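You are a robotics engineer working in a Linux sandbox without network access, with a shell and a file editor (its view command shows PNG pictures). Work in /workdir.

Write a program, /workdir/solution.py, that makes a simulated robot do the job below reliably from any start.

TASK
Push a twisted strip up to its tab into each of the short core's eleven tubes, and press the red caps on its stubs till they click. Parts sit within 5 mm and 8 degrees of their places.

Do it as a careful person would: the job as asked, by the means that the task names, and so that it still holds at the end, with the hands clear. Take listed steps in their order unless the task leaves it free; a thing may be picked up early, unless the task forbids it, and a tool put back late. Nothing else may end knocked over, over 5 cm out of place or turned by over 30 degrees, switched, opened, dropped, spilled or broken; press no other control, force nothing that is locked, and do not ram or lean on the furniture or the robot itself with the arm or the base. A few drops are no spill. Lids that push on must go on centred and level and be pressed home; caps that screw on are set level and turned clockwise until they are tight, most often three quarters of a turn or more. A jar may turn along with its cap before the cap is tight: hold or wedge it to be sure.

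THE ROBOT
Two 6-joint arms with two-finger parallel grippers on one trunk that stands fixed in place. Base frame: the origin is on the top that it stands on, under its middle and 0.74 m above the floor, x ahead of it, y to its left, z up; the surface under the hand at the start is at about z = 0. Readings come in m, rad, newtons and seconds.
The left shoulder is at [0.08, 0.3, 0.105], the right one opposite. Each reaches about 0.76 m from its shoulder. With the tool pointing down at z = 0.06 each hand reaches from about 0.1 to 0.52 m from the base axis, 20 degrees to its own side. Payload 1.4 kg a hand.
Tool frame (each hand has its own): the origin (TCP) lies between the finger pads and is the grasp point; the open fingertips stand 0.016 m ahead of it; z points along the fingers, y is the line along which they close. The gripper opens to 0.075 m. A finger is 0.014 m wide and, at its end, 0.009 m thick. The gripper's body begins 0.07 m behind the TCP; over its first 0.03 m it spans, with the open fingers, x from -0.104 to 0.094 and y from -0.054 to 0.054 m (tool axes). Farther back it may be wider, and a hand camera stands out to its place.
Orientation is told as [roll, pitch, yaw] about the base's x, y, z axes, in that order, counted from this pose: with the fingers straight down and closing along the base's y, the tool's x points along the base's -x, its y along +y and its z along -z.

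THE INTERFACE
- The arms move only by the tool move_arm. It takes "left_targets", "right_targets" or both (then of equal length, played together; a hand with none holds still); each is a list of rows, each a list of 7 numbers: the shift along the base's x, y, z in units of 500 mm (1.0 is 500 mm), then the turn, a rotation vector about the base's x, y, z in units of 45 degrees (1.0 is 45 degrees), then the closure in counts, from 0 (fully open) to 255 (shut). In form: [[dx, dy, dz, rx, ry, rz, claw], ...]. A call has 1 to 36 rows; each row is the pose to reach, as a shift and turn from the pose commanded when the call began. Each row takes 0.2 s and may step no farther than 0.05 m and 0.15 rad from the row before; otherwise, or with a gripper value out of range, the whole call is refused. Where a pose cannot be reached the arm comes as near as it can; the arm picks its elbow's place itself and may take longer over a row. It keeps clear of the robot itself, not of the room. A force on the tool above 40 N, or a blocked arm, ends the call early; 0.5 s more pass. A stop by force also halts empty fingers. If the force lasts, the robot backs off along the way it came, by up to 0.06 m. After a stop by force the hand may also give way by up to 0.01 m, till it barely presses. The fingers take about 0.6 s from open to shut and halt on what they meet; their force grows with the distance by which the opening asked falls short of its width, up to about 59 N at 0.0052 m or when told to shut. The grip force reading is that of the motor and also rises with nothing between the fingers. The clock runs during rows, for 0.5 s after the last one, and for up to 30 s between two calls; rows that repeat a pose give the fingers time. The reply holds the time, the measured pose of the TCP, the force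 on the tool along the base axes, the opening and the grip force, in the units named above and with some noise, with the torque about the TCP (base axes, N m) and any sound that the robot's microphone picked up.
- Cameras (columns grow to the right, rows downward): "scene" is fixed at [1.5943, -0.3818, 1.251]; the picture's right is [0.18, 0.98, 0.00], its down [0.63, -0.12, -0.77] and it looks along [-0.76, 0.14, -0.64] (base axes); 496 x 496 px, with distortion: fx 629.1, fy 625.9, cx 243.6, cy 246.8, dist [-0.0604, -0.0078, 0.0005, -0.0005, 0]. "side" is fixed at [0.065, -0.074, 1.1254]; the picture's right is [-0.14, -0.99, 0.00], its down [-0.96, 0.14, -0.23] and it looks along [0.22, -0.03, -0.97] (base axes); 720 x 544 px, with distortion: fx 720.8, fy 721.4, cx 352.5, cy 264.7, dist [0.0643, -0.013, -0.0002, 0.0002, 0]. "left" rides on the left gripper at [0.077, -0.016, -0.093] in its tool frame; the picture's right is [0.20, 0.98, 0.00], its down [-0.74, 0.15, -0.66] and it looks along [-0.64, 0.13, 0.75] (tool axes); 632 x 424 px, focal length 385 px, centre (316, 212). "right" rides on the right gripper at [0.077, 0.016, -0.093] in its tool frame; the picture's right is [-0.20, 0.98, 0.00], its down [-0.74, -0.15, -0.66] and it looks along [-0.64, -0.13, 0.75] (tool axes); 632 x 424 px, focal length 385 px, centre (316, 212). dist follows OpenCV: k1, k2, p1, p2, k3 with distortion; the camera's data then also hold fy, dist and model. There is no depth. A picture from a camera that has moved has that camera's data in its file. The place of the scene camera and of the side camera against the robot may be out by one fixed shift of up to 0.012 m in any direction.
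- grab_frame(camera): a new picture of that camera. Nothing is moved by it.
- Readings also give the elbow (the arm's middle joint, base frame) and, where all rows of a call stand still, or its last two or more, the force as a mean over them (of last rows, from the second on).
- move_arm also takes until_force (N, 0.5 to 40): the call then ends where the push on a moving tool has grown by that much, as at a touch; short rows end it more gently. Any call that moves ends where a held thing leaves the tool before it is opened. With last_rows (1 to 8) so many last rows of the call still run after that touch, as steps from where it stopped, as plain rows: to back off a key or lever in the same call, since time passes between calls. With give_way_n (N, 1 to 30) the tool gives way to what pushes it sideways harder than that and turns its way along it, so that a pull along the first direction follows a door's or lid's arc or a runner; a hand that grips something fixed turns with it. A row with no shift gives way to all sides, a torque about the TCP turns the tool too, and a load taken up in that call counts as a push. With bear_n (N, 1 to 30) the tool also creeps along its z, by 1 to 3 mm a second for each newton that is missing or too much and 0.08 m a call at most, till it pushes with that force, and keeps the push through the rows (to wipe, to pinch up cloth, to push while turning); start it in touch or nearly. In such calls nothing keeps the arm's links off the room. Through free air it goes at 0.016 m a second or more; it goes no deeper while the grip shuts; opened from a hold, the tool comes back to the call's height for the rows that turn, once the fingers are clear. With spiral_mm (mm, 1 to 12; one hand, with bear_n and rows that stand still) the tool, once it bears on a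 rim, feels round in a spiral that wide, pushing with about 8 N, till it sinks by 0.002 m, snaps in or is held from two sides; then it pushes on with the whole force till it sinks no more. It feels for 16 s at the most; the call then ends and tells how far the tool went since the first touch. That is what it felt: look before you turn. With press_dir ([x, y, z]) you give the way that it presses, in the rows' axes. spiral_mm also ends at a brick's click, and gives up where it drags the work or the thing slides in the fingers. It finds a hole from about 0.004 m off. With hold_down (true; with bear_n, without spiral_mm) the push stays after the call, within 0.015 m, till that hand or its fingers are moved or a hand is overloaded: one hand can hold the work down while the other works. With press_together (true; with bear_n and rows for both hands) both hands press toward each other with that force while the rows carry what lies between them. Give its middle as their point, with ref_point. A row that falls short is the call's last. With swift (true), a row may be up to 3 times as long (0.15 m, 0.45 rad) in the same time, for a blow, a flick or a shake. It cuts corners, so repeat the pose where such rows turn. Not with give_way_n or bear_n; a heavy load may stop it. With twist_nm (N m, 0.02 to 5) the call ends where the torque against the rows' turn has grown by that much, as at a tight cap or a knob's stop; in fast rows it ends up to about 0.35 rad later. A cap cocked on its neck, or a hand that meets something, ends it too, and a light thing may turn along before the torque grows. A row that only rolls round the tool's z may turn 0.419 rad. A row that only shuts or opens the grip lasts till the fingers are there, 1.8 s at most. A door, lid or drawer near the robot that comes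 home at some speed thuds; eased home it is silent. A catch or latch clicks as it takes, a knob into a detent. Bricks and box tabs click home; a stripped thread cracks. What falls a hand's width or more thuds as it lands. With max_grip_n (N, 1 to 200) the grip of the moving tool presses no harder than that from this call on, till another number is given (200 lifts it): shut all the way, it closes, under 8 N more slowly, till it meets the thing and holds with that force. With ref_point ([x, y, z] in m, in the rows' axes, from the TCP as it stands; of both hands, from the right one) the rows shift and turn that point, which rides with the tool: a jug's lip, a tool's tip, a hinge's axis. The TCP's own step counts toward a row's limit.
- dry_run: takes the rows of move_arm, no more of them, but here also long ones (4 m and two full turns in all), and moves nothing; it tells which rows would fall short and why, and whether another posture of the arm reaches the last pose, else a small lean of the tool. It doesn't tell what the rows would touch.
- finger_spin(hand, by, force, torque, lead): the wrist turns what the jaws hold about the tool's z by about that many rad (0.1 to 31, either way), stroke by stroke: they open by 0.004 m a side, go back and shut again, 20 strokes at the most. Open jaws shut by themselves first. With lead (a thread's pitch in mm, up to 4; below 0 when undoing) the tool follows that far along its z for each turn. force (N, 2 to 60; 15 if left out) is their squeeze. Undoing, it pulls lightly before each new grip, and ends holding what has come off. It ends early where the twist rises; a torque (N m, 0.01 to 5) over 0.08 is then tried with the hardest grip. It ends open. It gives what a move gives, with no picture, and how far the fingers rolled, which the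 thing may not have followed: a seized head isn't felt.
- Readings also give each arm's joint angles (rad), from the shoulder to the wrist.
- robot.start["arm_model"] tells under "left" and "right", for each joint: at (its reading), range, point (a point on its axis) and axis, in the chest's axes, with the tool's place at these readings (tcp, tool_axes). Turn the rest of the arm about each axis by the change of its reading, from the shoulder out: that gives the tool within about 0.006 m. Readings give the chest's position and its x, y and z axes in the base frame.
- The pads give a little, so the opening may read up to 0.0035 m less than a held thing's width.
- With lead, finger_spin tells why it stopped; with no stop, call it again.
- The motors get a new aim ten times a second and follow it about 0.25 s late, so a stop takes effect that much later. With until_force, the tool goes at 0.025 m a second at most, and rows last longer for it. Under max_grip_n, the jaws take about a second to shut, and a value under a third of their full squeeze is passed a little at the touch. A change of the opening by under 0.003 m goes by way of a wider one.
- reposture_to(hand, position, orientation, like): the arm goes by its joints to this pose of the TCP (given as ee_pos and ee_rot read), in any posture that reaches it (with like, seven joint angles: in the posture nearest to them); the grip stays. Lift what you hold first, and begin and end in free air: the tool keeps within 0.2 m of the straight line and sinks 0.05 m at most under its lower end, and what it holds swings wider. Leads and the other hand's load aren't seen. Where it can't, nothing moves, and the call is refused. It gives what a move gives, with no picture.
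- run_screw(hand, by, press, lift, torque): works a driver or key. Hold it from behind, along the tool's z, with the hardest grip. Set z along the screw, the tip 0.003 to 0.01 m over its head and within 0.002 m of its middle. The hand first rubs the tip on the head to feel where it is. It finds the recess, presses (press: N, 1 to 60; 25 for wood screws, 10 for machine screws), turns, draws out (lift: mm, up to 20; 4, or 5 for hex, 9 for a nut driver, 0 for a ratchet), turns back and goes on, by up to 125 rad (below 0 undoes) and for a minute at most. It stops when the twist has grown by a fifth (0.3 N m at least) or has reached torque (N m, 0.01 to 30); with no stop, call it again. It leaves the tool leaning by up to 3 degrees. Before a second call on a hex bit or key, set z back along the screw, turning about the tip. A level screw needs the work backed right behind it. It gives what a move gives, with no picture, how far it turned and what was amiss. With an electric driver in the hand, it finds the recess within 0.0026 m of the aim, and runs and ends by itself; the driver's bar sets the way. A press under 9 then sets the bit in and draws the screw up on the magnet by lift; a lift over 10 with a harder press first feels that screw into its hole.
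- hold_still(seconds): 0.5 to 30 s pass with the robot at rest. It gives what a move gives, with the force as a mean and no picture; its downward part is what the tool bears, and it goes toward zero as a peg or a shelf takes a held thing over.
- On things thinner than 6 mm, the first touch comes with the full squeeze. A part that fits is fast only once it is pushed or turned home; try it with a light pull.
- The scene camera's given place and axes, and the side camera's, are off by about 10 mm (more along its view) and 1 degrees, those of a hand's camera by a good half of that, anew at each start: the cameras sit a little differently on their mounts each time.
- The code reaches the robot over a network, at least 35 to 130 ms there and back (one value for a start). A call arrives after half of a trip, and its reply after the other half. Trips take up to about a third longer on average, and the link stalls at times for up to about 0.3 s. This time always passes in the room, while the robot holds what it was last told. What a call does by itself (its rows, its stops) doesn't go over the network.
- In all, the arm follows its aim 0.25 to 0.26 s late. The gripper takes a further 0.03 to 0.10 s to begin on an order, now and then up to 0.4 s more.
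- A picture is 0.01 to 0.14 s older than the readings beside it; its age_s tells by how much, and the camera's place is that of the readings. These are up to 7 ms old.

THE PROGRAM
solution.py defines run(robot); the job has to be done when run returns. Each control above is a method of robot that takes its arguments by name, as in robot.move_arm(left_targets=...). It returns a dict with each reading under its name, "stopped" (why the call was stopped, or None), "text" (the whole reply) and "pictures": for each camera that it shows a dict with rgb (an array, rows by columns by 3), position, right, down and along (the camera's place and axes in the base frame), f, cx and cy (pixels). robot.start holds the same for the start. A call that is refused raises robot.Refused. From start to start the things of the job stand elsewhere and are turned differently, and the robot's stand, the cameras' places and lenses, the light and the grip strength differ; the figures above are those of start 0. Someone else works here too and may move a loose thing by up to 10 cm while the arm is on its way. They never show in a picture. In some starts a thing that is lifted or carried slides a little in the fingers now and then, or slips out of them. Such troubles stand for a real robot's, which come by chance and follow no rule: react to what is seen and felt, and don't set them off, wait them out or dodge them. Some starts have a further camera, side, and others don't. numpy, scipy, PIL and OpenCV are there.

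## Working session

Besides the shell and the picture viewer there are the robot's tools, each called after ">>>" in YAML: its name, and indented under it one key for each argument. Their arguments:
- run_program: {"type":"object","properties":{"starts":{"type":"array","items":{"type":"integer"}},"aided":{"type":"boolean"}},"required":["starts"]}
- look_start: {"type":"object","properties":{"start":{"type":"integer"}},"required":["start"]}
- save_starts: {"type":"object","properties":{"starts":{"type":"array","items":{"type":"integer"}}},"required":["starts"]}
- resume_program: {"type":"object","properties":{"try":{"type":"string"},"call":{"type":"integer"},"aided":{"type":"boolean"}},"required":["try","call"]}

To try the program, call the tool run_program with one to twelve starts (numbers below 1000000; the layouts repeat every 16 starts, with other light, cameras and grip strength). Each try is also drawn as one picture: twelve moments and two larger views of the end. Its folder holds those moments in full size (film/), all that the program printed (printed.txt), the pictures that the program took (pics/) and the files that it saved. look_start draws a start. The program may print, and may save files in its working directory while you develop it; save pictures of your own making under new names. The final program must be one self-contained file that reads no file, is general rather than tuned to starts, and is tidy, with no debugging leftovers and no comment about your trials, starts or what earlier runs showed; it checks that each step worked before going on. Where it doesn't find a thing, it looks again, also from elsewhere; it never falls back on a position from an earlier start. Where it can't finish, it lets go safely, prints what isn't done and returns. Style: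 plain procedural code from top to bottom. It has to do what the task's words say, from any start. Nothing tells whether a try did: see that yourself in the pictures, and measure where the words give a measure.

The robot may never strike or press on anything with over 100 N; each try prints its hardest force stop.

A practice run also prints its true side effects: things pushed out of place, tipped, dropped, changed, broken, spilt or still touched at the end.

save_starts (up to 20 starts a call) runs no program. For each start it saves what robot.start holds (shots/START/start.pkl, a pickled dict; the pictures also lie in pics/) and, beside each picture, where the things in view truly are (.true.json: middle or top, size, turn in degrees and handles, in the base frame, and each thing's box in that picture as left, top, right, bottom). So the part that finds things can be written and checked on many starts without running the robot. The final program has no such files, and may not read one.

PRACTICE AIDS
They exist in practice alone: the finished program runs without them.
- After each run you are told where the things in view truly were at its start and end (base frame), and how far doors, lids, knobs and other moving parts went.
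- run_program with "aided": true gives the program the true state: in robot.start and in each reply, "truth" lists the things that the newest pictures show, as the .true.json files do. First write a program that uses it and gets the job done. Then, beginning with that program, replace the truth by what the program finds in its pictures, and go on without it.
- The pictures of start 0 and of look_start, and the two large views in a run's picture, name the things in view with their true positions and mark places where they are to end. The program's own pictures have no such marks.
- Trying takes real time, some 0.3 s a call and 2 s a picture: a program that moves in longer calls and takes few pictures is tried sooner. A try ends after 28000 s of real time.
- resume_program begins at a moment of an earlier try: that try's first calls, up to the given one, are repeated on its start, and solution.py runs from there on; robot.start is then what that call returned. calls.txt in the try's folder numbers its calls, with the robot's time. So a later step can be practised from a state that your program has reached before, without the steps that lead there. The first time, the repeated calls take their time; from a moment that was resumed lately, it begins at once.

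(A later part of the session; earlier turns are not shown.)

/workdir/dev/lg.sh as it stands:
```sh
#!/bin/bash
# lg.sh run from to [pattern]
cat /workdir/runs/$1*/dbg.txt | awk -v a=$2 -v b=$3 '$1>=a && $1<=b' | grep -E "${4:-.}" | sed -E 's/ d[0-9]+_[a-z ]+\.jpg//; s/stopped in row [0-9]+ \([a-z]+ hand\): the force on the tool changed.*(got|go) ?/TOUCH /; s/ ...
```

```bash
cd /workdir/dev; W=260 ./lg.sh 036_start56 690 725; grep -n -i "cap" /workdir/runs/036_start56/dbg.txt | head -20 | cut -c1-300
```

```text
691 tab True 0.8395 [0.2,-1.2,-1.4,0.3,-0.0,0.0] [(0.359, 0.043, 0)]
691 sim 1266.5 real 1486 cpu 248
693 tab True 0.895 [0.2,-1.3,-1.4,1.2,-0.0,-0.0] [(0.359, 0.043, 0)]
693 sim 1268.7 real 1489 cpu 249
695 tab True 0.6804 [0.2,-1.0,-1.5,0.2,-0.0,0.1] [(0.359, 0.043, 0)]
697 tab True 0.7016 [1.0,-1.2,-1.4,-1.7,0.0,0.0] [(0.359, 0.043, 0)]
697 sim 1275.1 real 1496 cpu 252
697 chose cap 0 left [0.169,0.198,0.01] False 
699 close True 0.9965 [0.172,0.196,0.01] 8.522e-06 0.0462
699 plan 0.000218 (10, 0, 0.046) False 
702 down -0.7946 [-0.369,-0.662,0.0] [0.3, 0.4, 0.4] 
703 at grasp [0.185,-0.264,0.671,0.111,0.095,-0.084] 
704 shut 0.0227 57.6 True [0.205,-0.263,0.777,-0.005,0.09,-0.084] 
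706   >> heard: thud | the held thing left the tool
706 give up False [0.306,0.082,0.164] 
721 sim 1314.8 real 1526 cpu 260
721 chose cap 0 right [0.241,-0.051,0.01] False 
724 close True 0.9965 [0.242,-0.052,0.01] -2.447e-06 0.01916
724 plan -3.656e-05 (20, 0, 0.046) False 
17:56   cap [0.239,-0.057,0.01] True 
18:56   cap [0.17,0.198,0.01] True 
345:697 chose cap 0 left [0.169,0.198,0.01] False 
354:721 chose cap 0 right [0.241,-0.051,0.01] False 
360:738 cap grip 2 2.292 (array([0.5, 5.5]), np.float32(1.1311069)) 0.9767 0.9125 [-1.7,0.1,-1.8,-0.0,0.4,-0.0] [([0.0, 0.146, 0.01], 180), ([0.363, 0.031, 0.11], 0)] d0738_cap grip.jpg
361:738 cap side 0.3011 d0738_cap side.jpg
366:749 cap seen 1 [0.101,-0.059,-0.121,-0.03,0.007,0.0] [([0.0, 0.146, 0.01], 180), ([0.365, 0.03, 0.081], 0)] d0749_cap seen.jpg
370:803 chose cap 1 left [0.001,0.145,0.01] True 
374:805 chose cap 1 left [-0.006,0.144,0.01] True 
378:807 chose cap 1 left [-0.007,0.147,0.01] True 
386:813 chose cap 1 left [-0.007,0.144,0.01] True 
391:816 chose cap 1 left [-0.005,0.144,0.01] True 
394:820 chose cap 1 left [-0.014,0.137,0.01] True 
398:822 chose cap 1 left [-0.006,0.144,0.01] True 
402:824 chose cap 1 left [-0.007,0.144,0.01] True 
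405:826 chose cap 1 left [-0.007,0.146,0.01] True 
409:828 chose cap 1 left [-0.005,0.145,0.01] True 
413:830 chose cap 1 left [-0.007,0.145,0.01] True 
416:Not done: the right stub has no cap.
```

```bash
cd /workdir/dev; cat p5_move.py
```

```text
# ---------------------------------------------------------------- clearance

LINK_BALLS = 13


@functools.lru_cache(256)
def hand_balls(h, opening):
    """Balls (x, y, z, radius with margin) in the tool frame that fill the fingers and the hand."""
    balls = []
    for t in (0, 0.08, 0.17, 0.28, 0.4, 0.55, 0.75, 1):
        back, thick, z = -0.006 - 0.091 * t, 0.003 + 0.026 * t, FINGER_TIP - (FINGER_TIP + 0.058) * t
        for x in np.linspace(back, 0.008, 3 + int(5 * t)):
            balls += [(x, side * (opening / 2 + y), z, 0.008 * t) for side in (1, -1) for y in (0, thick)]
    balls += [(x, y, -0.083, 0.022) for x in np.linspace(-0.088, 0, 5) for y in np.linspace(-0.04, 0.04, 4)]
    balls += [(-0.044, 0, -0.12, 0.04), (0.01, 0, -0.12, 0.028), (0.05, 0, -0.12, 0.028),
              (0.09, -0.018 * SIDE[h], -0.115, 0.034)]
    return np.array(balls)


def arm_balls(h, q, opening):
    """The same in the room, with what the hand holds and, last, the links from the upper arm on."""
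    T, (shoulder, elbow, wrist, centre) = arm_chain(h, q)
    hand = hand_balls(h, opening)
    held = W["held"][h]
    if held is not None:
        hand = np.vstack([hand, np.c_[apply(held["grip"], held["shape"]), np.zeros(len(held["shape"]))]])
    outward = -rot(EZ * q[0]) @ rot(EY * q[1:4].sum()) @ EX
    links = [(*p, 0.045) for p in np.r_[np.linspace(shoulder, elbow, 6)[2:], np.linspace(elbow, wrist, 6)]]
    links += [(*centre, 0.06), (*(centre + 0.055 * outward), 0.05), (*(wrist + 0.03 * outward), 0.06)]
    return np.vstack([np.c_[apply(T, hand[:, :3]), hand[:, 3]], links])


def fixed_distance(X):
    """From the core, the racks, the leaflet, the wall and the robot's column."""
    Y = apply(inv(core_pose()), X) + EZ * TUBE_Z
    d = np.maximum(FIXTURES[..., 0].T[..., None] - Y.T[:, None], Y.T[:, None] - FIXTURES[..., 1].T[..., None])
    fixtures = np.sqrt(np.sum(np.maximum(d, 0) ** 2, 0)) + np.minimum(d.max(0), 0)
    leaflet = np.maximum.reduce([(0.165 - Y[:, 0]) * 0.82 + Y[:, 2] * 0.57, abs(Y[:, 1]) - 0.25, Y[:, 2] - 0.28])
    column = np.hypot(X[:, 0], X[:, 1]) - 0.07
    feet = np.maximum(np.hypot(X[:, 0] - 0.05, abs(X[:, 1]) - 0.3) - 0.071, X[:, 2] - 0.135)
    return np.minimum.reduce([fixtures.min(0), leaflet, WALL - Y[:, 1], column, feet])


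def obstacles(h, ignore=()):
    """What arm h must keep clear of beside the fixtures: loose parts, fitted ones, the other arm."""
    points = [np.array([[9.0, 9.0, 9.0]])]
    for parts, shape in ((W["strips"], STRIP_SHAPE), (W["caps"], CAP_SHAPE), (W["fitted"], STRIP_SHAPE)):
        points += [apply(part["T"], shape) for part in parts if not any(part is p for p in ignore)]
    return cKDTree(np.vstack(points)), big(arm_balls(OTHER[h], joints(OTHER[h]), opening_of(OTHER[h])))


def big(balls):
    """The large balls and a fourth of the small ones."""
    return balls[(balls[:, 3] > 0.004) | (np.arange(len(balls)) % 4 == 0)]


def clearances(h, q, opening, around):
    """The arm's least distances from the table, fixtures and itself, from parts and from the other arm."""
    balls, (parts, other) = arm_balls(h, q, opening), around
    X, r = balls[:, :3], balls[:, 3]
    arms = cdist(X, other[:, :3]) - r[:, None] - other[:, 3]
    fixed = np.minimum(fixed_distance(X), X[:, 2])
    upper_arm = np.linspace(*arm_chain(h, q)[1][:2], 12)
    hand = len(hand_balls(h, opening))
    own = [np.min(cdist(X[:hand], upper_arm[4:]).min(1) - r[:hand]) - 0.044, camera_room(h, q) + 0.004,
           np.min(cdist(X[hand:-LINK_BALLS], upper_arm), initial=1) - 0.055]
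    return np.array([min(np.min(fixed - r), *own), np.min(parts.query(X)[0] - r), arms.min()])


def camera_room(h, q):
    """How much nearer the hand's camera may come to its own shoulder and upper arm."""
    T, (shoulder, elbow, *_) = arm_chain(h, q)
    d = np.linalg.norm(np.linspace(shoulder, elbow, 27) - apply(T, (0.068, -0.02 * SIDE[h], -0.106)), axis=1)
    return min(d[0] - 0.08, d.min() - 0.067)


def in_range(q, margin=0.03):
    return q is not None and np.all(q > Q_LOW + margin) and np.all(q < Q_HIGH - margin) and q[2] > 0.55


# ---------------------------------------------------------------- moving

def call(control, **arguments):
    W["reply"] = getattr(W["robot"], control)(**arguments)
    return W["reply"]


def joints(h):
    return ik(h, read_pose(h)) + offsets(h)


def tool_pose(h):
    return fk(h, joints(h))


def opening_of(h):
    return W["reply"][h + "_opening"]


def play(h, path, opening=None, contact=False, **options):
    """Run the arm through joint angles. Returns why it ended early, or None.

    Rows count from the measured pose, so that repeating a goal corrects the arm's lag;
    after a move in contact they count from the pose that was commanded.
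    """
    if any(q is None for q in path) or len(path) > 36:
        return "out of reach"
    start = read_pose(h) if W["aim"][h] is None else W["aim"][h]
    aims, rows = [fk(h, q - offsets(h)) for q in path], []
    for A, width in zip(aims, np.broadcast_to(opening, len(aims))):
        if width is not None:
            W["claw"][h] = float(np.clip(255 * (1 - width / FULL_OPENING), 0, 255))
        rows.append([*(2 * (A - start)[:3, 3]), *(rotvec(A[:3, :3] @ start[:3, :3].T) / (45 * DEG)), W["claw"][h]])
    try:
        reply = call("move_arm", **{h + "_targets": rows}, **options)
    except W["robot"].Refused as refusal:
        dbg("REFUSED", refusal)  #DBG
        return str(refusal)
    trouble = reply["stopped"] or ("out of reach" if "out of reach" in reply["text"] else None)
    W["aim"][h] = aims[-1] if contact and not trouble else None
    return trouble


def commanded(h):
    return joints(h) if W["aim"][h] is None else ik(h, W["aim"][h]) + offsets(h)


def line(h, A, B, step):
    """Joint angles along the straight way between two tool poses."""
    d = gap(A, B)
    n = int(max(np.linalg.norm(d[:3]) / step, np.linalg.norm(d[3:]) / (4 * step))) + 1
    return [ik(h, nudge(A, d * k / n)) for k in range(1, n + 1)]


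def move(h, T, step=0.025, rest=0, **options):
    """Move the tool straight to a pose."""
    path = line(h, fk(h, commanded(h)), T, step)
    return play(h, path + path[-1:] * rest, **options)


def settle(h, T, within=0.0008):
    """Take out the arm's lag; a turn counts by what it does a strip's length away."""
    for _ in range(3):
        d = gap(tool_pose(h), T)
        if max(np.linalg.norm(d[:3]), 0.1 * np.linalg.norm(d[3:])) < within:
            break
        move(h, T)


def set_down(h, T, up, press, short=0.008):
    """Come down to a pose along `up`. If something is met a little short of it, stay there without pressing."""
    above = shifted(T, 0.015 * up)
    if move(h, above, 0.015):
        return False
    settle(h, above, 0.0012)
    move(h, shifted(T, -press * up), 0.004, contact=True, until_force=28)
    miss = (tool_pose(h) - T)[:3, 3]
    high, aside = miss @ up, miss - (miss @ up) * up
    dbg("down", high * 1000, aside * 1000, W["reply"][h + "_wrist_force"])  #DBG
    if high > short or np.linalg.norm(aside) > 0.75 * short:
        return False
    return not move(h, shifted(T, (high + 0.0005) * up - aside), contact=True)


def grip(h, opening, **options):
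    return play(h, [commanded(h)] * 2, opening, **options)


def sweep(h, a, b):
    """Joint angles from a to b, in steps that fit a row."""
    n = int(max(abs(b - a).max() / 0.11, 1))
    while True:
        path = np.linspace(a, b, n + 1)
        poses = [fk(h, q) for q in path]
        steps = np.array([gap(A, B) for A, B in zip(poses, poses[1:])])
        if np.linalg.norm(steps[:, :3], axis=1).max() < 0.042 and np.linalg.norm(steps[:, 3:], axis=1).max() < 0.135:
            return list(path[1:])
        n += 1 + n // 6


def route(h, goal):
    """A free way to the goal, by one more posture if need be; None if none is found."""
    around, start = obstacles(h), commanded(h)
    ends = np.minimum(*(clearances(h, q, opening_of(h), around) for q in (start, goal)))
    margins = np.minimum(ends - 0.002, (0.02, 0.02, 0.025))
    vias = [(start + goal) / 2, rest_joints(h)]
    vias += list((start + goal) / 2 + (0, -0.2, -0.1, 0, 0, 0)
                 + W["random"].normal(size=(150, 6)) * (0.3, 0.25, 0.3, 0.3, 0.3, 0.3))
    for via in sorted(vias, key=lambda q: np.linalg.norm(q - start) + np.linalg.norm(q - goal)):
        if in_range(via) and np.all(clearances(h, via, opening_of(h), around) > margins):
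            path = sweep(h, start, via) + sweep(h, via, goal)
            if all(np.all(clearances(h, q, opening_of(h), around) > margins) for q in path):
                return path
    return None


def rest_joints(h):
    return np.array([0.0, -0.45, 1.55, 1.4, 0.0, 0.0])


def travel(h, goal, opening=None, make_way=True):
    """Go to a posture through free air; the other arm makes way if it must. True on arrival."""
    if not in_range(goal, 0):
        return False
    if make_way and clearances(h, goal, FULL_OPENING, obstacles(h))[2] < 0.02:
        park(OTHER[h])
    path = route(h, goal)
    if path is None and make_way and park(OTHER[h]):
        path = route(h, goal)
    if path is None:
        return False
    path.append(goal)
    return not any(play(h, path[k:k + 36], opening) for k in range(0, len(path), 36))


def make_room(h, way):
    """Park the other arm if it is near any of these tool poses."""
    around = obstacles(h)
    if any(q is not None and clearances(h, q, FULL_OPENING, around)[2] < 0.015 for q in (ik(h, T) for T in way)):
        park(OTHER[h])


def park(h):
    return abs(joints(h) - rest_joints(h)).max() > 0.05 and travel(h, rest_joints(h), make_way=False)


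# ---------------------------------------------------------------- looking

def look(h):
    """Take a picture with this hand's camera; what either arm hides is masked."""
    picture = W["robot"].grab_frame(camera=h)["pictures"][h]
    view = make_view(h, picture, opening_of(h))
    hidden = np.zeros(view["grey"].shape, np.uint8)
    for part in hand_parts(opening_of(OTHER[h])):
        cover(view, hidden, apply(tool_pose(OTHER[h]), part))
    for *p, r in arm_balls(OTHER[h], joints(OTHER[h]), 0):
        depth = apply(inv(view["T"]), p)[2]
        if r > 0.025 and depth > r:
            centre = np.round(project(view, p)).astype(int).tolist()
            cv2.circle(hidden, centre, int(0.9 * r * view["f"] / depth), 1, -1)
    view["free"] *= 1 - cv2.dilate(hidden, np.ones((5, 5)))
    return view


def blank_view(h):
    """A view in the tool's frame with the fingers' mask, to judge what a pose would show."""
    view = {"T": mount(h), "f": 385.0, "centre": np.array([316.0, 212.0])}
    hidden = np.ones((424, 632), np.uint8)
    hidden[1:-1, 1:-1] = 0
    for part in hand_parts(FULL_OPENING):
        cover(view, hidden, part)
    view["free"] = 1 - cv2.dilate(hidden, np.ones((31, 31))).astype(np.float32)
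    return view


def shown(view, T, X, blockers):
    """Which points the camera would see with the tool at T, past some balls."""
    Y = apply(inv(T), X)
    seen = (sample(view["free"], project(view, Y)) > 0.99) & (apply(inv(view["T"]), Y)[:, 2] > 0.05)
    eye = apply(T, view["T"][:3, 3])
    rays, centres = X - eye, blockers[:, :3] - eye
    t = np.clip(rays @ centres.T / np.sum(rays ** 2, 1)[:, None], 0, 1)
    return seen & np.all(np.linalg.norm(t[..., None] * rays[:, None] - centres, axis=2) > blockers[:, 3] + 0.003, 1)


def viewpoints(h, X, weights, eyes, penalties=0.0, way=None):
    """Free postures that show points X from one of the given eyes, the best first.

    The other arm is reckoned with only if its way is given, as tool poses; else it can make room.
    """
    view, (parts, other), rng, now = blank_view(h), obstacles(h), W["random"], joints(h)
    middle = np.average(X, 0, weights)
    options = []
    for eye, penalty in zip(eyes, np.broadcast_to(penalties, len(eyes))):
        ahead = unit(middle - eye)
        right = unit(np.cross(ahead, (0.01, 0.002, 1)))
        aimed = np.c_[right, np.cross(ahead, right), ahead]
        for turn in np.arange(12) * 30 * DEG + rng.uniform(0, 30 * DEG):
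            off_centre = rot((rng.uniform(-0.4, 0), rng.uniform(-0.2, 0.2), 0))
            T = pose(aimed @ rot(EZ * turn) @ off_centre, eye) @ inv(view["T"])
            q = ik(h, T) if T[2, 3] > 0.04 else None
            if in_range(q, 0.06):
                share = np.average(shown(view, T, X, other if way else other[:0]), 0, weights)
                options.append((penalty - share + 0.015 * np.linalg.norm(q - now), q))
    other = np.vstack([other] + [big(arm_balls(OTHER[h], ik(OTHER[h], T), 0.02)) for T in way or ()])
    for _, q in sorted(options, key=lambda o: o[0]):
        if np.all(clearances(h, q, FULL_OPENING, (parts, other)) > (0.02, 0.02, 0.025 if way else -9)):
            yield q


def eyes_round(point, distances, bearings, elevations, count=60):
    """Random places round a point, within ranges of distance, bearing and elevation (degrees)."""
    d, b, e = (W["random"].uniform(*sorted(span), count) for span in (distances, bearings, elevations))
    return point + d[:, None] * np.c_[np.cos(e * DEG) * np.cos(b * DEG), np.cos(e * DEG) * np.sin(b * DEG),
                                      np.sin(e * DEG)]


def go_to_see(h, X, eyes, weights=None, penalties=0.0, way=None):
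    """Bring an empty hand to the best viewpoint that it can get to. True on arrival."""
    options = itertools.islice(viewpoints(h, X, weights, eyes, penalties, way), 4)
    return any(travel(h, q, FULL_OPENING, make_way=not way) for q in options)
```

```bash
cd /workdir/dev; W=220 ./lg.sh 036_start56 749 832; cat p7_strips.py
```

```text
749 cap seen 1 [0.101,-0.059,-0.121,-0.03,0.007,0.0] [([0.0, 0.146, 0.01], 180), ([0.365, 0.03, 0.081], 0)]
749 sim 1353.4 real 1556 cpu 265
774 sim 1410.4 real 1602 cpu 282
803 sim 1477.3 real 1660 cpu 306
803 chose cap 1 left [0.001,0.145,0.01] True 
805 scan False 0.9019 [-0.006,0.144,0.01] 0 0
805 plan 4.337e-18 None None 
805 sim 1483.9 real 1667 cpu 310
805 chose cap 1 left [-0.006,0.144,0.01] True 
807 scan False 0.9424 [-0.007,0.147,0.01] 0 0
807 plan 4.337e-18 None None 
807 sim 1489.0 real 1674 cpu 315
807 chose cap 1 left [-0.007,0.147,0.01] True 
808   >> left OOR: row 4 (row 4: the arm would meet the robot's body; short by 0.003 m and 0.017 rad)
810 scan False 0.9424 [-0.007,0.144,0.01] 0 0
810 plan 1.821e-17 None None 
812 fallen 0.8649 0.3 0.2407 [-0.006,0.146,0.012] [-0.389,0.921,0.0] [([0.0, 0.146, 0.01], 180), ([0.365, 0.03, 0.081], 0)]
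812 turn left (-22, 34, 0, 1, 0.005) [0.214,-0.098,0.015] 
813   >> left OOR: row 6 (row 6: the arm would meet the robot's body; short by 0.008 m and 0.105 rad)
813 sim 1504.6 real 1688 cpu 322
813 chose cap 1 left [-0.007,0.144,0.01] True 
814   >> the arm was blocked (arm near the robot's body)
816 scan False 0.8749 [-0.005,0.144,0.01] 0 0
816 plan 4.337e-18 None None 
816 sim 1508.8 real 1696 cpu 327
816 chose cap 1 left [-0.005,0.144,0.01] True 
816 scan False 0 [-0.005,0.144,0.01] 0 0 
820 sim 1529.2 real 1710 cpu 332
820 chose cap 1 left [-0.014,0.137,0.01] True 
822 scan False 0.9289 [-0.006,0.144,0.01] 0 0
822 plan 4.337e-18 None None 
822 sim 1536.4 real 1718 cpu 337
822 chose cap 1 left [-0.006,0.144,0.01] True 
824 scan False 0.9154 [-0.007,0.144,0.01] 0 0
824 plan 4.337e-18 None None 
824 sim 1541.6 real 1724 cpu 340
824 chose cap 1 left [-0.007,0.144,0.01] True 
824 scan False 0 [-0.007,0.144,0.01] 0 0 
826 sim 1547.2 real 1730 cpu 344
826 chose cap 1 left [-0.007,0.146,0.01] True 
828 scan False 0.8749 [-0.005,0.145,0.01] 0 0
828 plan 4.337e-18 None None 
828 sim 1552.3 real 1737 cpu 348
828 chose cap 1 left [-0.005,0.145,0.01] True 
830 scan False 0.9289 [-0.007,0.145,0.01] 0 0
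830 plan 4.337e-18 None None 
830 sim 1557.2 real 1743 cpu 351
830 chose cap 1 left [-0.007,0.145,0.01] True 
830 scan False 0 [-0.007,0.145,0.01] 0 0 


# ---------------------------------------------------------------- taking parts up and laying them down

def holds(h):
    """Whether the shut fingers read otherwise than they do when empty."""
    opening, force = W["empty"][h]
    return opening_of(h) > opening + 0.0003 or W["reply"][h + "_grip_force"] > force + 4


def forget(parts, part):
    parts[:] = [p for p in parts if p is not part]


def close_up(h, part, shape, facing):
    """Look at a part from just above, if possible with the hand turned as it will take it."""
    X, view, around = apply(part["T"], shape), blank_view(h), obstacles(h)
    turn = heading(facing @ pose(DOWN))
    part.update(whole=False, support=0)
    for yaw, pitch, ahead, height in itertools.product((0, -20, 20), (0, 12), (0.05, 0.035), (0.075, 0.06, 0.09)):
        R = rot(EZ * (turn + yaw * DEG)) @ DOWN @ rot(-EY * pitch * DEG)
        T = pose(R, part["T"][:3, 3] - R @ (-ahead, 0, height))
        q = ik(h, T)
        if (in_range(q) and shown(view, T, X, around[1][:0]).all()
                and np.all(clearances(h, q, FULL_OPENING, around)[:2] > 0.012) and travel(h, q, FULL_OPENING)):
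            view = look_round(h)
            dbg("close", part["whole"], part.get("support"), part["T"][:3, 3], heading(part["T"]) / DEG, roll_of(part["T"]) / DEG, show=(view, dbg_parts()))  #DBG
            break
    if not part["whole"]:
        view = scan(h, X, distances=(0.18, 0.26))
        dbg("scan", part["whole"], part.get("support"), part["T"][:3, 3], heading(part["T"]) / DEG, roll_of(part["T"]) / DEG, show=(view, dbg_parts()))  #DBG


def is_clear(h, tool, up, opening, around, margins):
    """Whether the hand can come down to a grasp, shut and rise again."""
    qs = [ik(h, shifted(tool, d)) for d in (0 * up, 0.015 * up, 0.04 * up, 0.04 * up + 0.04 * EZ)]
    checks = zip(qs + qs[:1], [opening] * 4 + [opening / 3])
    return (all(in_range(q, 0.06) for q in qs)
            and all(np.all(clearances(h, q, o, around)[:2] > margins) for q, o in checks))


def pick(h, grasp, lift):
    """Take a part as planned, `lift` higher than the map has it, and raise it. True if it was taken."""
    tool, up = shifted(grasp["tool"], lift * EZ), grasp["up"]
    if not travel(h, ik(h, shifted(tool, 0.04 * up)), grasp["opening"]):
        return False
    if set_down(h, tool, up, 0.001):
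        dbg("at grasp", gap(tool, tool_pose(h)) * SC)  #DBG
        grip(h, 0)
        dbg("shut", opening_of(h), W["reply"][h + "_grip_force"], holds(h), gap(tool, tool_pose(h)) * SC)  #DBG
        if holds(h):
            grasp["grip"] = grasp["taken"] = grasp["grips"][int(opening_of(h) > 0.012)]
            W["held"][h] = grasp
            raised = shifted(tool, grasp.get("out", 0.04 * up))
            play(h, line(h, tool, raised, 0.012) + line(h, raised, shifted(raised, 0.04 * EZ), 0.02))
            return True
        grip(h, grasp["opening"])
    move(h, shifted(tool, 0.05 * up), 0.015)
    return False


def let_go(h, wider=0.02):
    """Open by degrees, so that the fingers steady the part as it settles, and rise."""
    W["held"][h], T = None, fk(h, commanded(h))
    steps = np.arange(0.004, wider + 0.001, 0.004)
    rise = 0.5 * abs(T[2, 1]) * steps
    play(h, [ik(h, shifted(T, z * EZ)) for z in rise], opening_of(h) + steps, contact=True)
    for z in (0.06, 0.035):
        if in_range(ik(h, shifted(T, z * EZ)), 0):
            move(h, shifted(T, z * EZ), 0.015)
            break


def lay_down(h, place, parts):
    """Carry what is held to a place on the mat and leave it there. True if it got there."""
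    tool, T = place
    if not (travel(h, ik(h, shifted(tool, 0.06 * EZ))) and set_down(h, tool, EZ, 0.003, 0.013) and holds(h)):
        return False
    dbg("laid", T[:3, 3], heading(T) / DEG, roll_of(T) / DEG, opening_of(h))  #DBG
    parts.append({"T": T, "support": 0, "whole": False, "fails": W["held"][h]["fails"]})
    let_go(h)
    return True


def free_spots(shape, around):
    """Poses on the mat before the core where a part would lie in the clear, the roomiest first."""
    x, y, yaw = W["random"].uniform((0.12, -0.45, -2.2), (core_pose()[0, 3], 0.45, 2.2), (900, 3)).T
    spots = [pose(rot(EZ * a), (u, v, 0.012)) for u, v, a in zip(x, y, yaw)]
    X = np.array([apply(S, shape) for S in spots])
    room = np.minimum(around[0].query(X)[0], fixed_distance(X.reshape(-1, 3)).reshape(len(X), -1))
    cost = 0.25 * abs(yaw) + 0.3 * abs(y) - 20 * np.minimum(room.min(1), 0.04) - 10 * np.minimum(room[:, 0], 0.06)
    return (spots[k] for k in np.argsort(cost) if room[k].min() > 0.02 and X[k, :, 0].min() > 0.09
            and on_mat(spots[k][:3, 3]) and not by_the_mouths(X[k]))


def by_the_mouths(X):
    """Whether any of these points would be hard to get at once the tabs stand out over it."""
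    Y = apply(inv(core_pose()), X)
    return bool(np.any((Y[:, 0] > -0.045) & (Y[:, 0] < 0.01) & (abs(Y[:, 1]) < 0.165)))


def resting(h, tool, grasp, around):
    """The tool's pose, at the height that holds its part just over the mat; None if there's no room for it."""
    if not in_range(ik(h, tool)):
        return None
    lowest = apply(tool, np.vstack([apply(grasp["grip"], grasp["shape"]), hand_balls(h, 0.024)[:, :3]]))[:, 2].min()
    tool = shifted(tool, -lowest * EZ)
    qs = [ik(h, shifted(tool, z * EZ)) for z in (0, 0.012, 0.07)]
    free = all(in_range(q, 0.08) and np.all(clearances(h, q, opening, around)[:2] > (-0.001, 0.004))
               for q, opening in zip(qs, (0.024, 0.045, 0.045)))
    return tool if free else None


# ---------------------------------------------------------------- grasps on strips

TAB_GRIP, READY = -0.063, TIP - SHOULDER + 0.014


def upright(T):
    return unit(EZ - T[:3, 0] * T[2, 0])


def roll_of(T):
    """The tab's lean from upright, about the strip's length."""
    return wrap(np.arctan2(np.cross(upright(T), T[:3, 2]) @ T[:3, 0], upright(T) @ T[:3, 2]), np.pi)


def rolled(T, angle):
    return nudge(T, (0, 0, 0, angle, 0, 0))


def lean(grip):
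    """How far a held strip is rolled from having its tab along the fingers."""
    return np.arctan2(-grip[2, 1], -grip[2, 2])


def holding(T, grip):
    """The tool's pose that brings a held strip's axis onto T's, with the fingers along T's z."""
    return T @ inv(rolled(grip, -lean(grip)))


def hand_over(T, x, depth, tilt=0.0, pitch=0.0, way=1):
    """The tool astride a strip at x, its fingertips `depth` past the axis.

    It tilts about the strip and pitches along it; with way 1 its camera is on the tab's side.
    """
    along = way * T[:3, 0]
    up = rot(T[:3, 0] * tilt) @ upright(T)
    R = np.c_[-along, np.cross(up, along), -up] @ rot(-EY * pitch)
    return pose(R, apply(T, (x, 0, 0)) - depth * up - R @ (0.001, 0, FINGER_TIP))


def grasp_choices(T, direct):
    """Grasps on the tab's faces, on its edges or on a neck: cost, x, tilt, pitch, way, opening, least depth."""
    for tilt, pitch, way in itertools.product(np.arange(-40, 41, 8) * DEG, np.array([15, 25, 5, 35, -3]) * DEG,
                                              (1,) if direct else (1, -1)):
        rest, cost = wrap(roll_of(T) - tilt, np.pi), abs(pitch - 17 * DEG) + abs(tilt)
        across, high = 2 * HALF_TAB * abs(np.sin(rest)), HALF_TAB * np.cos(rest)
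        if abs(rest) < 50 * DEG:
            yield cost + 3 * rest ** 2, TAB_GRIP, tilt, pitch, way, across + 0.014, 0.001
        if abs(rest) > 66 * DEG and (pitch > 10 * DEG or not direct):
            yield cost + 1.3 + 100 * high, TAB_GRIP, tilt, pitch, way, across + 0.011, high + 0.002
        necks = TWIST_START + HALF_TURN * (rest / np.pi % 1 + np.arange(3))
        for x, opening, depth in itertools.product(() if direct else necks, (0.027, 0.02), (0.007, 0.003)):
            if TWIST_START + 0.006 < x < 0.052:
                yield cost + 6.5 + 5 * abs(x) - 55 * opening - 250 * depth, x, tilt, pitch, way, opening, depth


def strip_grasps(h, T, direct, around, margin, variety=0.0):
    """Clear grasps within reach, the best first; the direct ones suit a tube as they are.

    The jaws turn a tab till its faces lie on them, unless they catch it by its edges. On its faces they
    go less deep, and farther back the more upright they are, lest their sloping backs bite on the twist.
    """
    choices = sorted(grasp_choices(T, direct), key=lambda c: c[0] + variety * W["random"].random())
    for _, x, tilt, pitch, way, opening, least in choices:
        up = rot(T[:3, 0] * tilt) @ upright(T)
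        flat = x == TAB_GRIP and way == 1 and least < 0.0015
        margins = (-0.001 if x == TAB_GRIP and least > 0.0015 else min(0.001, margin / 2), margin)
        for depth in np.arange(0.005 if flat else 0.007, least - 0.0005, -0.002):
            tool = hand_over(T, x - 0.003 * (flat and pitch < 10 * DEG), depth, tilt, pitch, way)
            if not in_range(ik(h, tool), 0.06):
                break
            if is_clear(h, tool, up, opening, around, margins):
                grip = inv(tool) @ T
                turned = rolled(grip, -wrap(lean(grip), np.pi)) if x == TAB_GRIP else grip
                yield {"tool": tool, "up": up, "opening": opening, "shape": STRIP_SHAPE,
                       "info": (float(round(x, 3)), round(tilt / DEG), round(pitch / DEG), way, float(round(depth, 3)), float(round(opening, 3)), round(wrap(lean(grip), np.pi) / DEG)),  #DBG
                       "grip": turned if least < 0.0015 else grip, "grips": (turned, grip)}
                break


def in_tube(tube, short):
    """A strip's pose in line with a tube, tab upright, this far short of home."""
    return core_pose() @ pose(p=MOUTHS[tube] - (SHOULDER + short) * EX)


def squaring_pose(h, tube, short, roll=0.0):
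    """The tool on a tab's end, leaning back so far that it can push the tab home, or as far as there's room."""
    tools = [hand_over(in_tube(tube, short), TAB_END + 0.004, 0.005, roll, pitch * DEG) for pitch in range(36, 15, -5)]
    return next((T for T in tools if is_roomy(h, T, 0.004)), tools[0])


def checking_pose(tube, yaw):
    return hand_over(in_tube(tube, 0) @ pose(rot(EZ * yaw), TAB_END * EX), -0.025, -0.045, pitch=12 * DEG)


def seating_way(h, tube):
    return [squaring_pose(h, tube, 0), squaring_pose(h, tube, 0.03), checking_pose(tube, -38 * DEG * SIDE[h])]


def is_roomy(h, tool, margin):
    """Whether the arm takes a pose with some range to spare and with its camera clear of its own shoulder."""
    q = ik(h, tool)
    return in_range(q, 0.1) and min(camera_room(h, q), camera_room(h, q - offsets(h))) > margin


def hand_roll(h, tube, grip):
    """How far the hand must lean aside to fill a tube with this grip; None if it can't do it."""
    if SIDE[h] * in_tube(tube, 0)[1, 3] < -0.09 or not all(is_roomy(h, T, -0.006) for T in seating_way(h, tube)):
        return None
    cramped = abs(wrap(lean(grip), np.pi)) > 45 * DEG and W["filled"][np.clip(tube + int(SIDE[h]), 0, TUBES - 1)]
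    rolls = np.array([0] if cramped else [0, 12, 24]) * DEG * SIDE[h]
    for margin, roll in itertools.product((0.006, 0, -0.005), rolls):
        if all(is_roomy(h, holding(rolled(in_tube(tube, short), roll), grip), margin) for short in (READY + 0.005, 0.015)):
            return roll
    return None


def can_insert(h, tube):
    """Whether the arm can fill a tube with one of the usual grips."""
    return any(hand_roll(h, tube, inv(hand_over(np.eye(4), TAB_GRIP, 0.004, pitch=p * DEG))) is not None for p in (15, -3))


def direct_grasp(h, T, tube, around, margin, variety=0.0):
    """The best grasp with which an arm can take a strip straight to a tube, or None."""
    grasps = strip_grasps(h, T, True, around, margin, variety)
    return next((grasp for grasp in grasps if hand_roll(h, tube, grasp["grip"]) is not None), None)


def strip_place(h, grasp, tube, around):
    """Where to lay a strip so that it can be taken to a tube, however it settles: the tool's pose and the strip's."""
    takers, places = [arm for arm in HANDS if can_insert(arm, tube)], [(1, None)]
    for S in free_spots(SPINE * 1.15, around):
        able = [arm for arm in takers if in_range(ik(arm, hand_over(S, TAB_GRIP, 0, pitch=15 * DEG)), 0.25)]
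        tool = resting(h, holding(S, grasp["grip"]), grasp, around) if able else None
        if tool is None:
            continue
        lies = [rolled(nudge(S, (0, 0, -0.003, 0, 0, yaw)), roll * DEG)
                for yaw, roll in ((0.2, 50), (-0.2, -50), (0.2, -75), (-0.2, 75))]
        count = max(sum(direct_grasp(arm, L, tube, around, 0.008) is not None for L in lies) for arm in able)
        places.append((count, (tool, shifted(tool @ grasp["grip"], -0.002 * EZ))))
        if count == len(lies) or len(places) > 25:
            break
    return max(places, key=lambda place: place[0])[1]


def strip_plan(h, strip, tube, direct, margin):
    """A grasp that brings the strip to the tube, or else one with a place to lay it down; or None."""
    around, variety = obstacles(h, [strip]), max(strip["fails"] - 1.3, 0)
    if direct:
        return direct_grasp(h, strip["T"], tube, around, margin, variety) if can_insert(h, tube) else None
    for grasp in itertools.islice(strip_grasps(h, strip["T"], False, around, margin, variety), 5):
        place = strip_place(h, grasp, tube, around)
        if place:
            return dict(grasp, place=place)
    return None


def burdened(strip):
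    """Whether another strip lies across this one."""
    mine = apply(strip["T"], SPINE)
    for other in W["strips"]:
        d = apply(other["T"], SPINE)[:, None] - mine
        if other is not strip and np.any((np.hypot(d[..., 0], d[..., 1]) < 0.012) & (d[..., 2] > 0.005)):
            return True
    return False


def in_the_way(strip, tube):
    X = apply(inv(in_tube(tube, 0)) @ strip["T"], STRIP_SHAPE)
    return np.any((X[:, 0] > -0.25) & (X[:, 0] < SHOULDER) & (abs(X[:, 1]) < 0.025) & (X[:, 2] > -0.018))


def soon_shut_in(strip, tube):
    """Whether the strip would be hard to get at with this tube filled."""
    X = apply(strip["T"], SPINE[:9])
    near = abs(apply(inv(in_tube(tube, 0)), X)[:, 1]) < 0.06
    return by_the_mouths(X[near])


def outer_side():
    """The side on which the core ends nearer a shoulder; its tubes are the hardest to fill, so they come first."""
    return 1 if core_pose()[1, 3] > -0.03 else -1


def next_tube():
    return int(np.flatnonzero(~W["filled"])[::outer_side()][0])


def choose_strip(tube):
    """The strip, arm and grasp to go on with. What is in the way comes first, what needs no restaging next."""
    jobs = []
    for strip, h, direct, margin in itertools.product(W["strips"], HANDS, (True, False), (0.003, -0.002)):
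        y = strip["T"][1, 3]
        cost = (not direct) + 1.2 * strip["fails"] + 2.5 * burdened(strip) + 1.5 * (margin < 0)
        cost += 0.2 * (not strip["whole"]) + 0.1 * (y * SIDE[h] < 0) - 0.5 * y * outer_side()
        cost -= 4 * in_the_way(strip, tube) + 3 * soon_shut_in(strip, tube)
        if y * SIDE[h] > -0.25 and strip["fails"] < 8:
            jobs.append((cost, strip, h, direct, margin))
    for _, strip, h, direct, margin in sorted(jobs, key=lambda job: job[0]):
        grasp = strip_plan(h, strip, tube, direct, margin)
        if grasp:
            return strip, h, grasp
    return None
```

```bash
cd /workdir/dev; cat p1_base.py
```

```text
"""Push eleven twisted strips into the short core's tubes, then press the red caps onto its stubs.

The hand cameras calibrate both arms on the core and map the loose parts. One hand holds a strip
by its tab while the other hand's camera guides it into the tube.
"""
import functools
import itertools
import math

import cv2
import numpy as np
from scipy.spatial import cKDTree
from scipy.spatial.distance import cdist
from scipy.spatial.transform import Rotation

HANDS = ("left", "right")
SIDE = {"left": 1.0, "right": -1.0}
OTHER = {"left": "right", "right": "left"}
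EX, EY, EZ = np.eye(3)
DOWN = np.diag([-1.0, 1.0, -1.0])
DEG = np.pi / 180

# The arm: link lengths, the forearm's bend, the tool's offset from the roll axis, joint ranges.
UPPER, FORE, BEND, WRIST, TOOL, CRANK = 0.264, 0.2522, 0.2402, 0.074, 0.166, 0.0443
Q_LOW = np.array([-2.0, -1.535, 0.035, -1.535, -1.535, -2.059])
Q_HIGH = np.array([2.0, 2.059, 3.054, 1.535, 1.535, 2.059])
FULL_OPENING, FINGER_TIP = 0.075, 0.013
# A finger's cross-sections in the tool frame: z, the x of its sloping back, its thickness.
FINGER = np.array([(0.012, -0.006, 0.0025), (-0.014, -0.027, 0.007), (-0.033, -0.043, 0.0145),
                   (-0.048, -0.062, 0.021), (-0.058, -0.097, 0.027), (-0.070, -0.097, 0.029)])

# The core. Its frame lies in the middle mouth, with x along the tubes and z up.
TUBES, TUBE_PITCH, TUBE_RADIUS, TUBE_Z = 11, 0.028, 0.0105, 0.045
MOUTHS = np.outer(5 - np.arange(TUBES), EY) * TUBE_PITCH
LABEL, SEAMS, SEAM_END = (0.0476, 0.0778, -0.0901, -0.0198, 0.0214), (0.0165, 0.111), 0.1607
STUBS, STUB_TOP, COLLAR_TOP, CORE_TOP = np.array([(0.0565, 0.135), (0.0565, -0.135)]), 0.0855, 0.071, 0.067
# Boxes in its frame, with z from the table: body, brackets, clamp, capped stubs; the racks' plates and combs.
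FIXTURES = np.array([[(0, 0.128), (-0.166, 0.166), (0, CORE_TOP)], [(0, 0.115), (-0.192, 0.192), (0, 0.03)],
                     [(0.085, 0.17), (0.025, 0.078), (0, 0.1)]]
                    + [[(x - 0.012, x + 0.012), (y - 0.012, y + 0.012), (0, 0.09)] for x, y in STUBS]
                    + [[x, y, (0, z)] for y in ((0.196, 0.405), (-0.372, -0.196))
                       for x, z in (((-0.105, 0.069), 0.008), ((-0.075, -0.047), 0.025), ((0.01, 0.056), 0.029))])
RACKED_Z, WALL = 0.03, 0.6

# All that the program knows: readings, commands, calibration and the map of the parts.
W = {}


# ---------------------------------------------------------------- geometry

def rot(v):
    x, y, z = map(float, v)
    angle = math.hypot(x, y, z) + 1e-30
    x, y, z, c, s, k = x / angle, y / angle, z / angle, math.cos(angle), math.sin(angle), 1 - math.cos(angle)
    return np.array([(c + x * x * k, x * y * k - z * s, x * z * k + y * s),
                     (x * y * k + z * s, c + y * y * k, y * z * k - x * s),
                     (x * z * k - y * s, y * z * k + x * s, c + z * z * k)])


def rotvec(R):
    axis, cosine = np.array([R[2, 1] - R[1, 2], R[0, 2] - R[2, 0], R[1, 0] - R[0, 1]]) / 2, (R.trace() - 1) / 2
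    sine = math.hypot(*axis) + 1e-30
    return axis * (math.atan2(sine, cosine) / sine) if cosine > -0.99 else Rotation.from_matrix(R).as_rotvec()


def pose(R=np.eye(3), p=(0, 0, 0)):
    T = np.zeros((4, 4))
    T[:3, :3], T[:3, 3], T[3, 3] = R, p, 1
    return T


def inv(T):
    return pose(T[:3, :3].T, -T[:3, :3].T @ T[:3, 3])


def apply(T, X):
    return np.asarray(X) @ T[:3, :3].T + T[:3, 3]


def nudge(T, x):
    """T moved by a shift and a turn that are given in its own axes."""
    return T @ pose(rot(x[3:6]), x[:3])


def gap(A, B):
    """The shift and turn, in A's axes, that lead from A to B."""
    D = inv(A) @ B
    return np.r_[D[:3, 3], rotvec(D[:3, :3])]


def shifted(T, d):
    return pose(T[:3, :3], T[:3, 3] + d)


def unit(v):
    return v / (np.linalg.norm(v, axis=-1, keepdims=True) + 1e-12)


def heading(T):
    return np.arctan2(T[1, 0], T[0, 0])


def wrap(a, period=2 * np.pi):
    return (a + period / 2) % period - period / 2


# ---------------------------------------------------------------- kinematics

def arm_chain(h, q):
    """The tool's pose, and the shoulder, elbow, pitch joint and wrist centre."""
    pitch = q[1] + q[2] + q[3]
    angles = np.array([q[1], q[1] + q[2] - BEND, pitch])
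    lengths = np.array([UPPER, FORE, WRIST])
    out = 0.02 + np.r_[0, np.cumsum(lengths * np.sin(angles))]
    up = 0.105 + np.r_[0, np.cumsum(lengths * np.cos(angles))]
    joints = np.c_[0.06 + out * np.cos(q[0]), 0.3 * SIDE[h] + out * np.sin(q[0]), up]
    R = rot(EZ * q[0]) @ rot(EY * pitch) @ rot(EX * q[4]) @ rot(EZ * q[5])
    return pose(R, joints[3] + R @ (CRANK, 0, TOOL)), joints


def fk(h, q):
    return arm_chain(h, q)[0]


def ik(h, T):
    """Joint angles for a tool pose, whatever their ranges; None where it is too far."""
    x, y, z = (T[:3] @ (-CRANK, 0, -TOOL, 1) - (0.06, 0.3 * SIDE[h], 0.105)).tolist()
    turn = math.atan2(y, x)
    M = rot((0, 0, -turn)) @ T[:3, :3]
    pitch = math.atan2(M[0, 2], M[2, 2]) % (2 * np.pi)
    out, up = math.hypot(x, y) - 0.02 - WRIST * math.sin(pitch), z - WRIST * math.cos(pitch)
    c = (out ** 2 + up ** 2 - UPPER ** 2 - FORE ** 2) / (2 * UPPER * FORE)
    if abs(c) >= 1:
        return None
    elbow = math.acos(c)
    lean = math.atan2(out, up) - math.atan2(FORE * math.sin(elbow), UPPER + FORE * c)
    return np.array([turn, lean, elbow + BEND, pitch - lean - elbow - BEND,
                     math.atan2(-M[1, 2], math.hypot(M[1, 0], M[1, 1])), math.atan2(M[1, 0], M[1, 1])])


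def read_pose(h):
    r = W["reply"]
    return pose(Rotation.from_euler("xyz", r[h + "_ee_rot"]).as_matrix() @ DOWN, r[h + "_ee_pos"])


def given_pose(picture):
    u, _, vt = np.linalg.svd(np.c_[picture["right"], picture["down"], picture["along"]])
    return pose(u @ vt, picture["position"])


# ---------------------------------------------------------------- calibration
# Unknowns: for each arm six joint offsets and six errors of its camera's mount; the core's x, y, yaw.

def offsets(h, x=None):
    k = 12 * HANDS.index(h)
    return (W["cal"] if x is None else x)[k:k + 6]


def mount(h, x=None):
    k = 12 * HANDS.index(h) + 6
    return nudge(W["mount"][h], (W["cal"] if x is None else x)[k:k + 6])


def camera_pose(h, q, x=None):
    return fk(h, q + offsets(h, x)) @ mount(h, x)


def core_pose(x=None):
    cx, cy, yaw = (W["cal"] if x is None else x)[24:]
    return pose(rot(EZ * yaw), (cx, cy, TUBE_Z))


def start_calibration(start):
    arm = np.r_[np.array([0.7, 1.2, 1.0, 1.5, 1.6, 1.6]) * DEG, 0.004, 0.004, 0.008, [0.5 * DEG] * 3]
    W["mount"] = {h: inv(read_pose(h)) @ given_pose(start["pictures"][h]) for h in HANDS}
    W["cal"] = np.r_[np.zeros(24), 0.33, -0.1, 0.0]
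    W["cov"] = np.diag(np.r_[arm, arm, 0.3, 0.3, 0.3] ** 2)
    W["tints"] = {h: [] for h in HANDS}


def slopes(f, x):
    return np.array([(f(x + 1e-6 * e) - f(x - 1e-6 * e)) / 2e-6 for e in np.eye(len(x))]).T


def learn(residual, noise):
    """An iterated Kalman update of the calibration from a residual that should be zero."""
    x = W["cal"]
    for _ in range(3):
        J = slopes(residual, x)
        gain = W["cov"] @ J.T @ np.linalg.inv(J @ W["cov"] @ J.T + noise)
        x = W["cal"] - gain @ (residual(x) + J @ (W["cal"] - x))
    keep = np.eye(len(x)) - gain @ J
    W["cal"], W["cov"] = x, keep @ W["cov"] @ keep.T + gain @ noise @ gain.T


def joint_play(view, T):
    """The covariance that the joints' play gives to a pose T measured in this view."""
    h, q = view["hand"], view["q"]
    seen = inv(camera_pose(h, q)) @ T
    J = slopes(lambda d: gap(T, camera_pose(h, q + d) @ seen), np.zeros(6))
    return J @ np.diag((np.array([0.2, 0.1, 0.1, 0.15, 0.2, 0.2]) * DEG) ** 2) @ J.T
```

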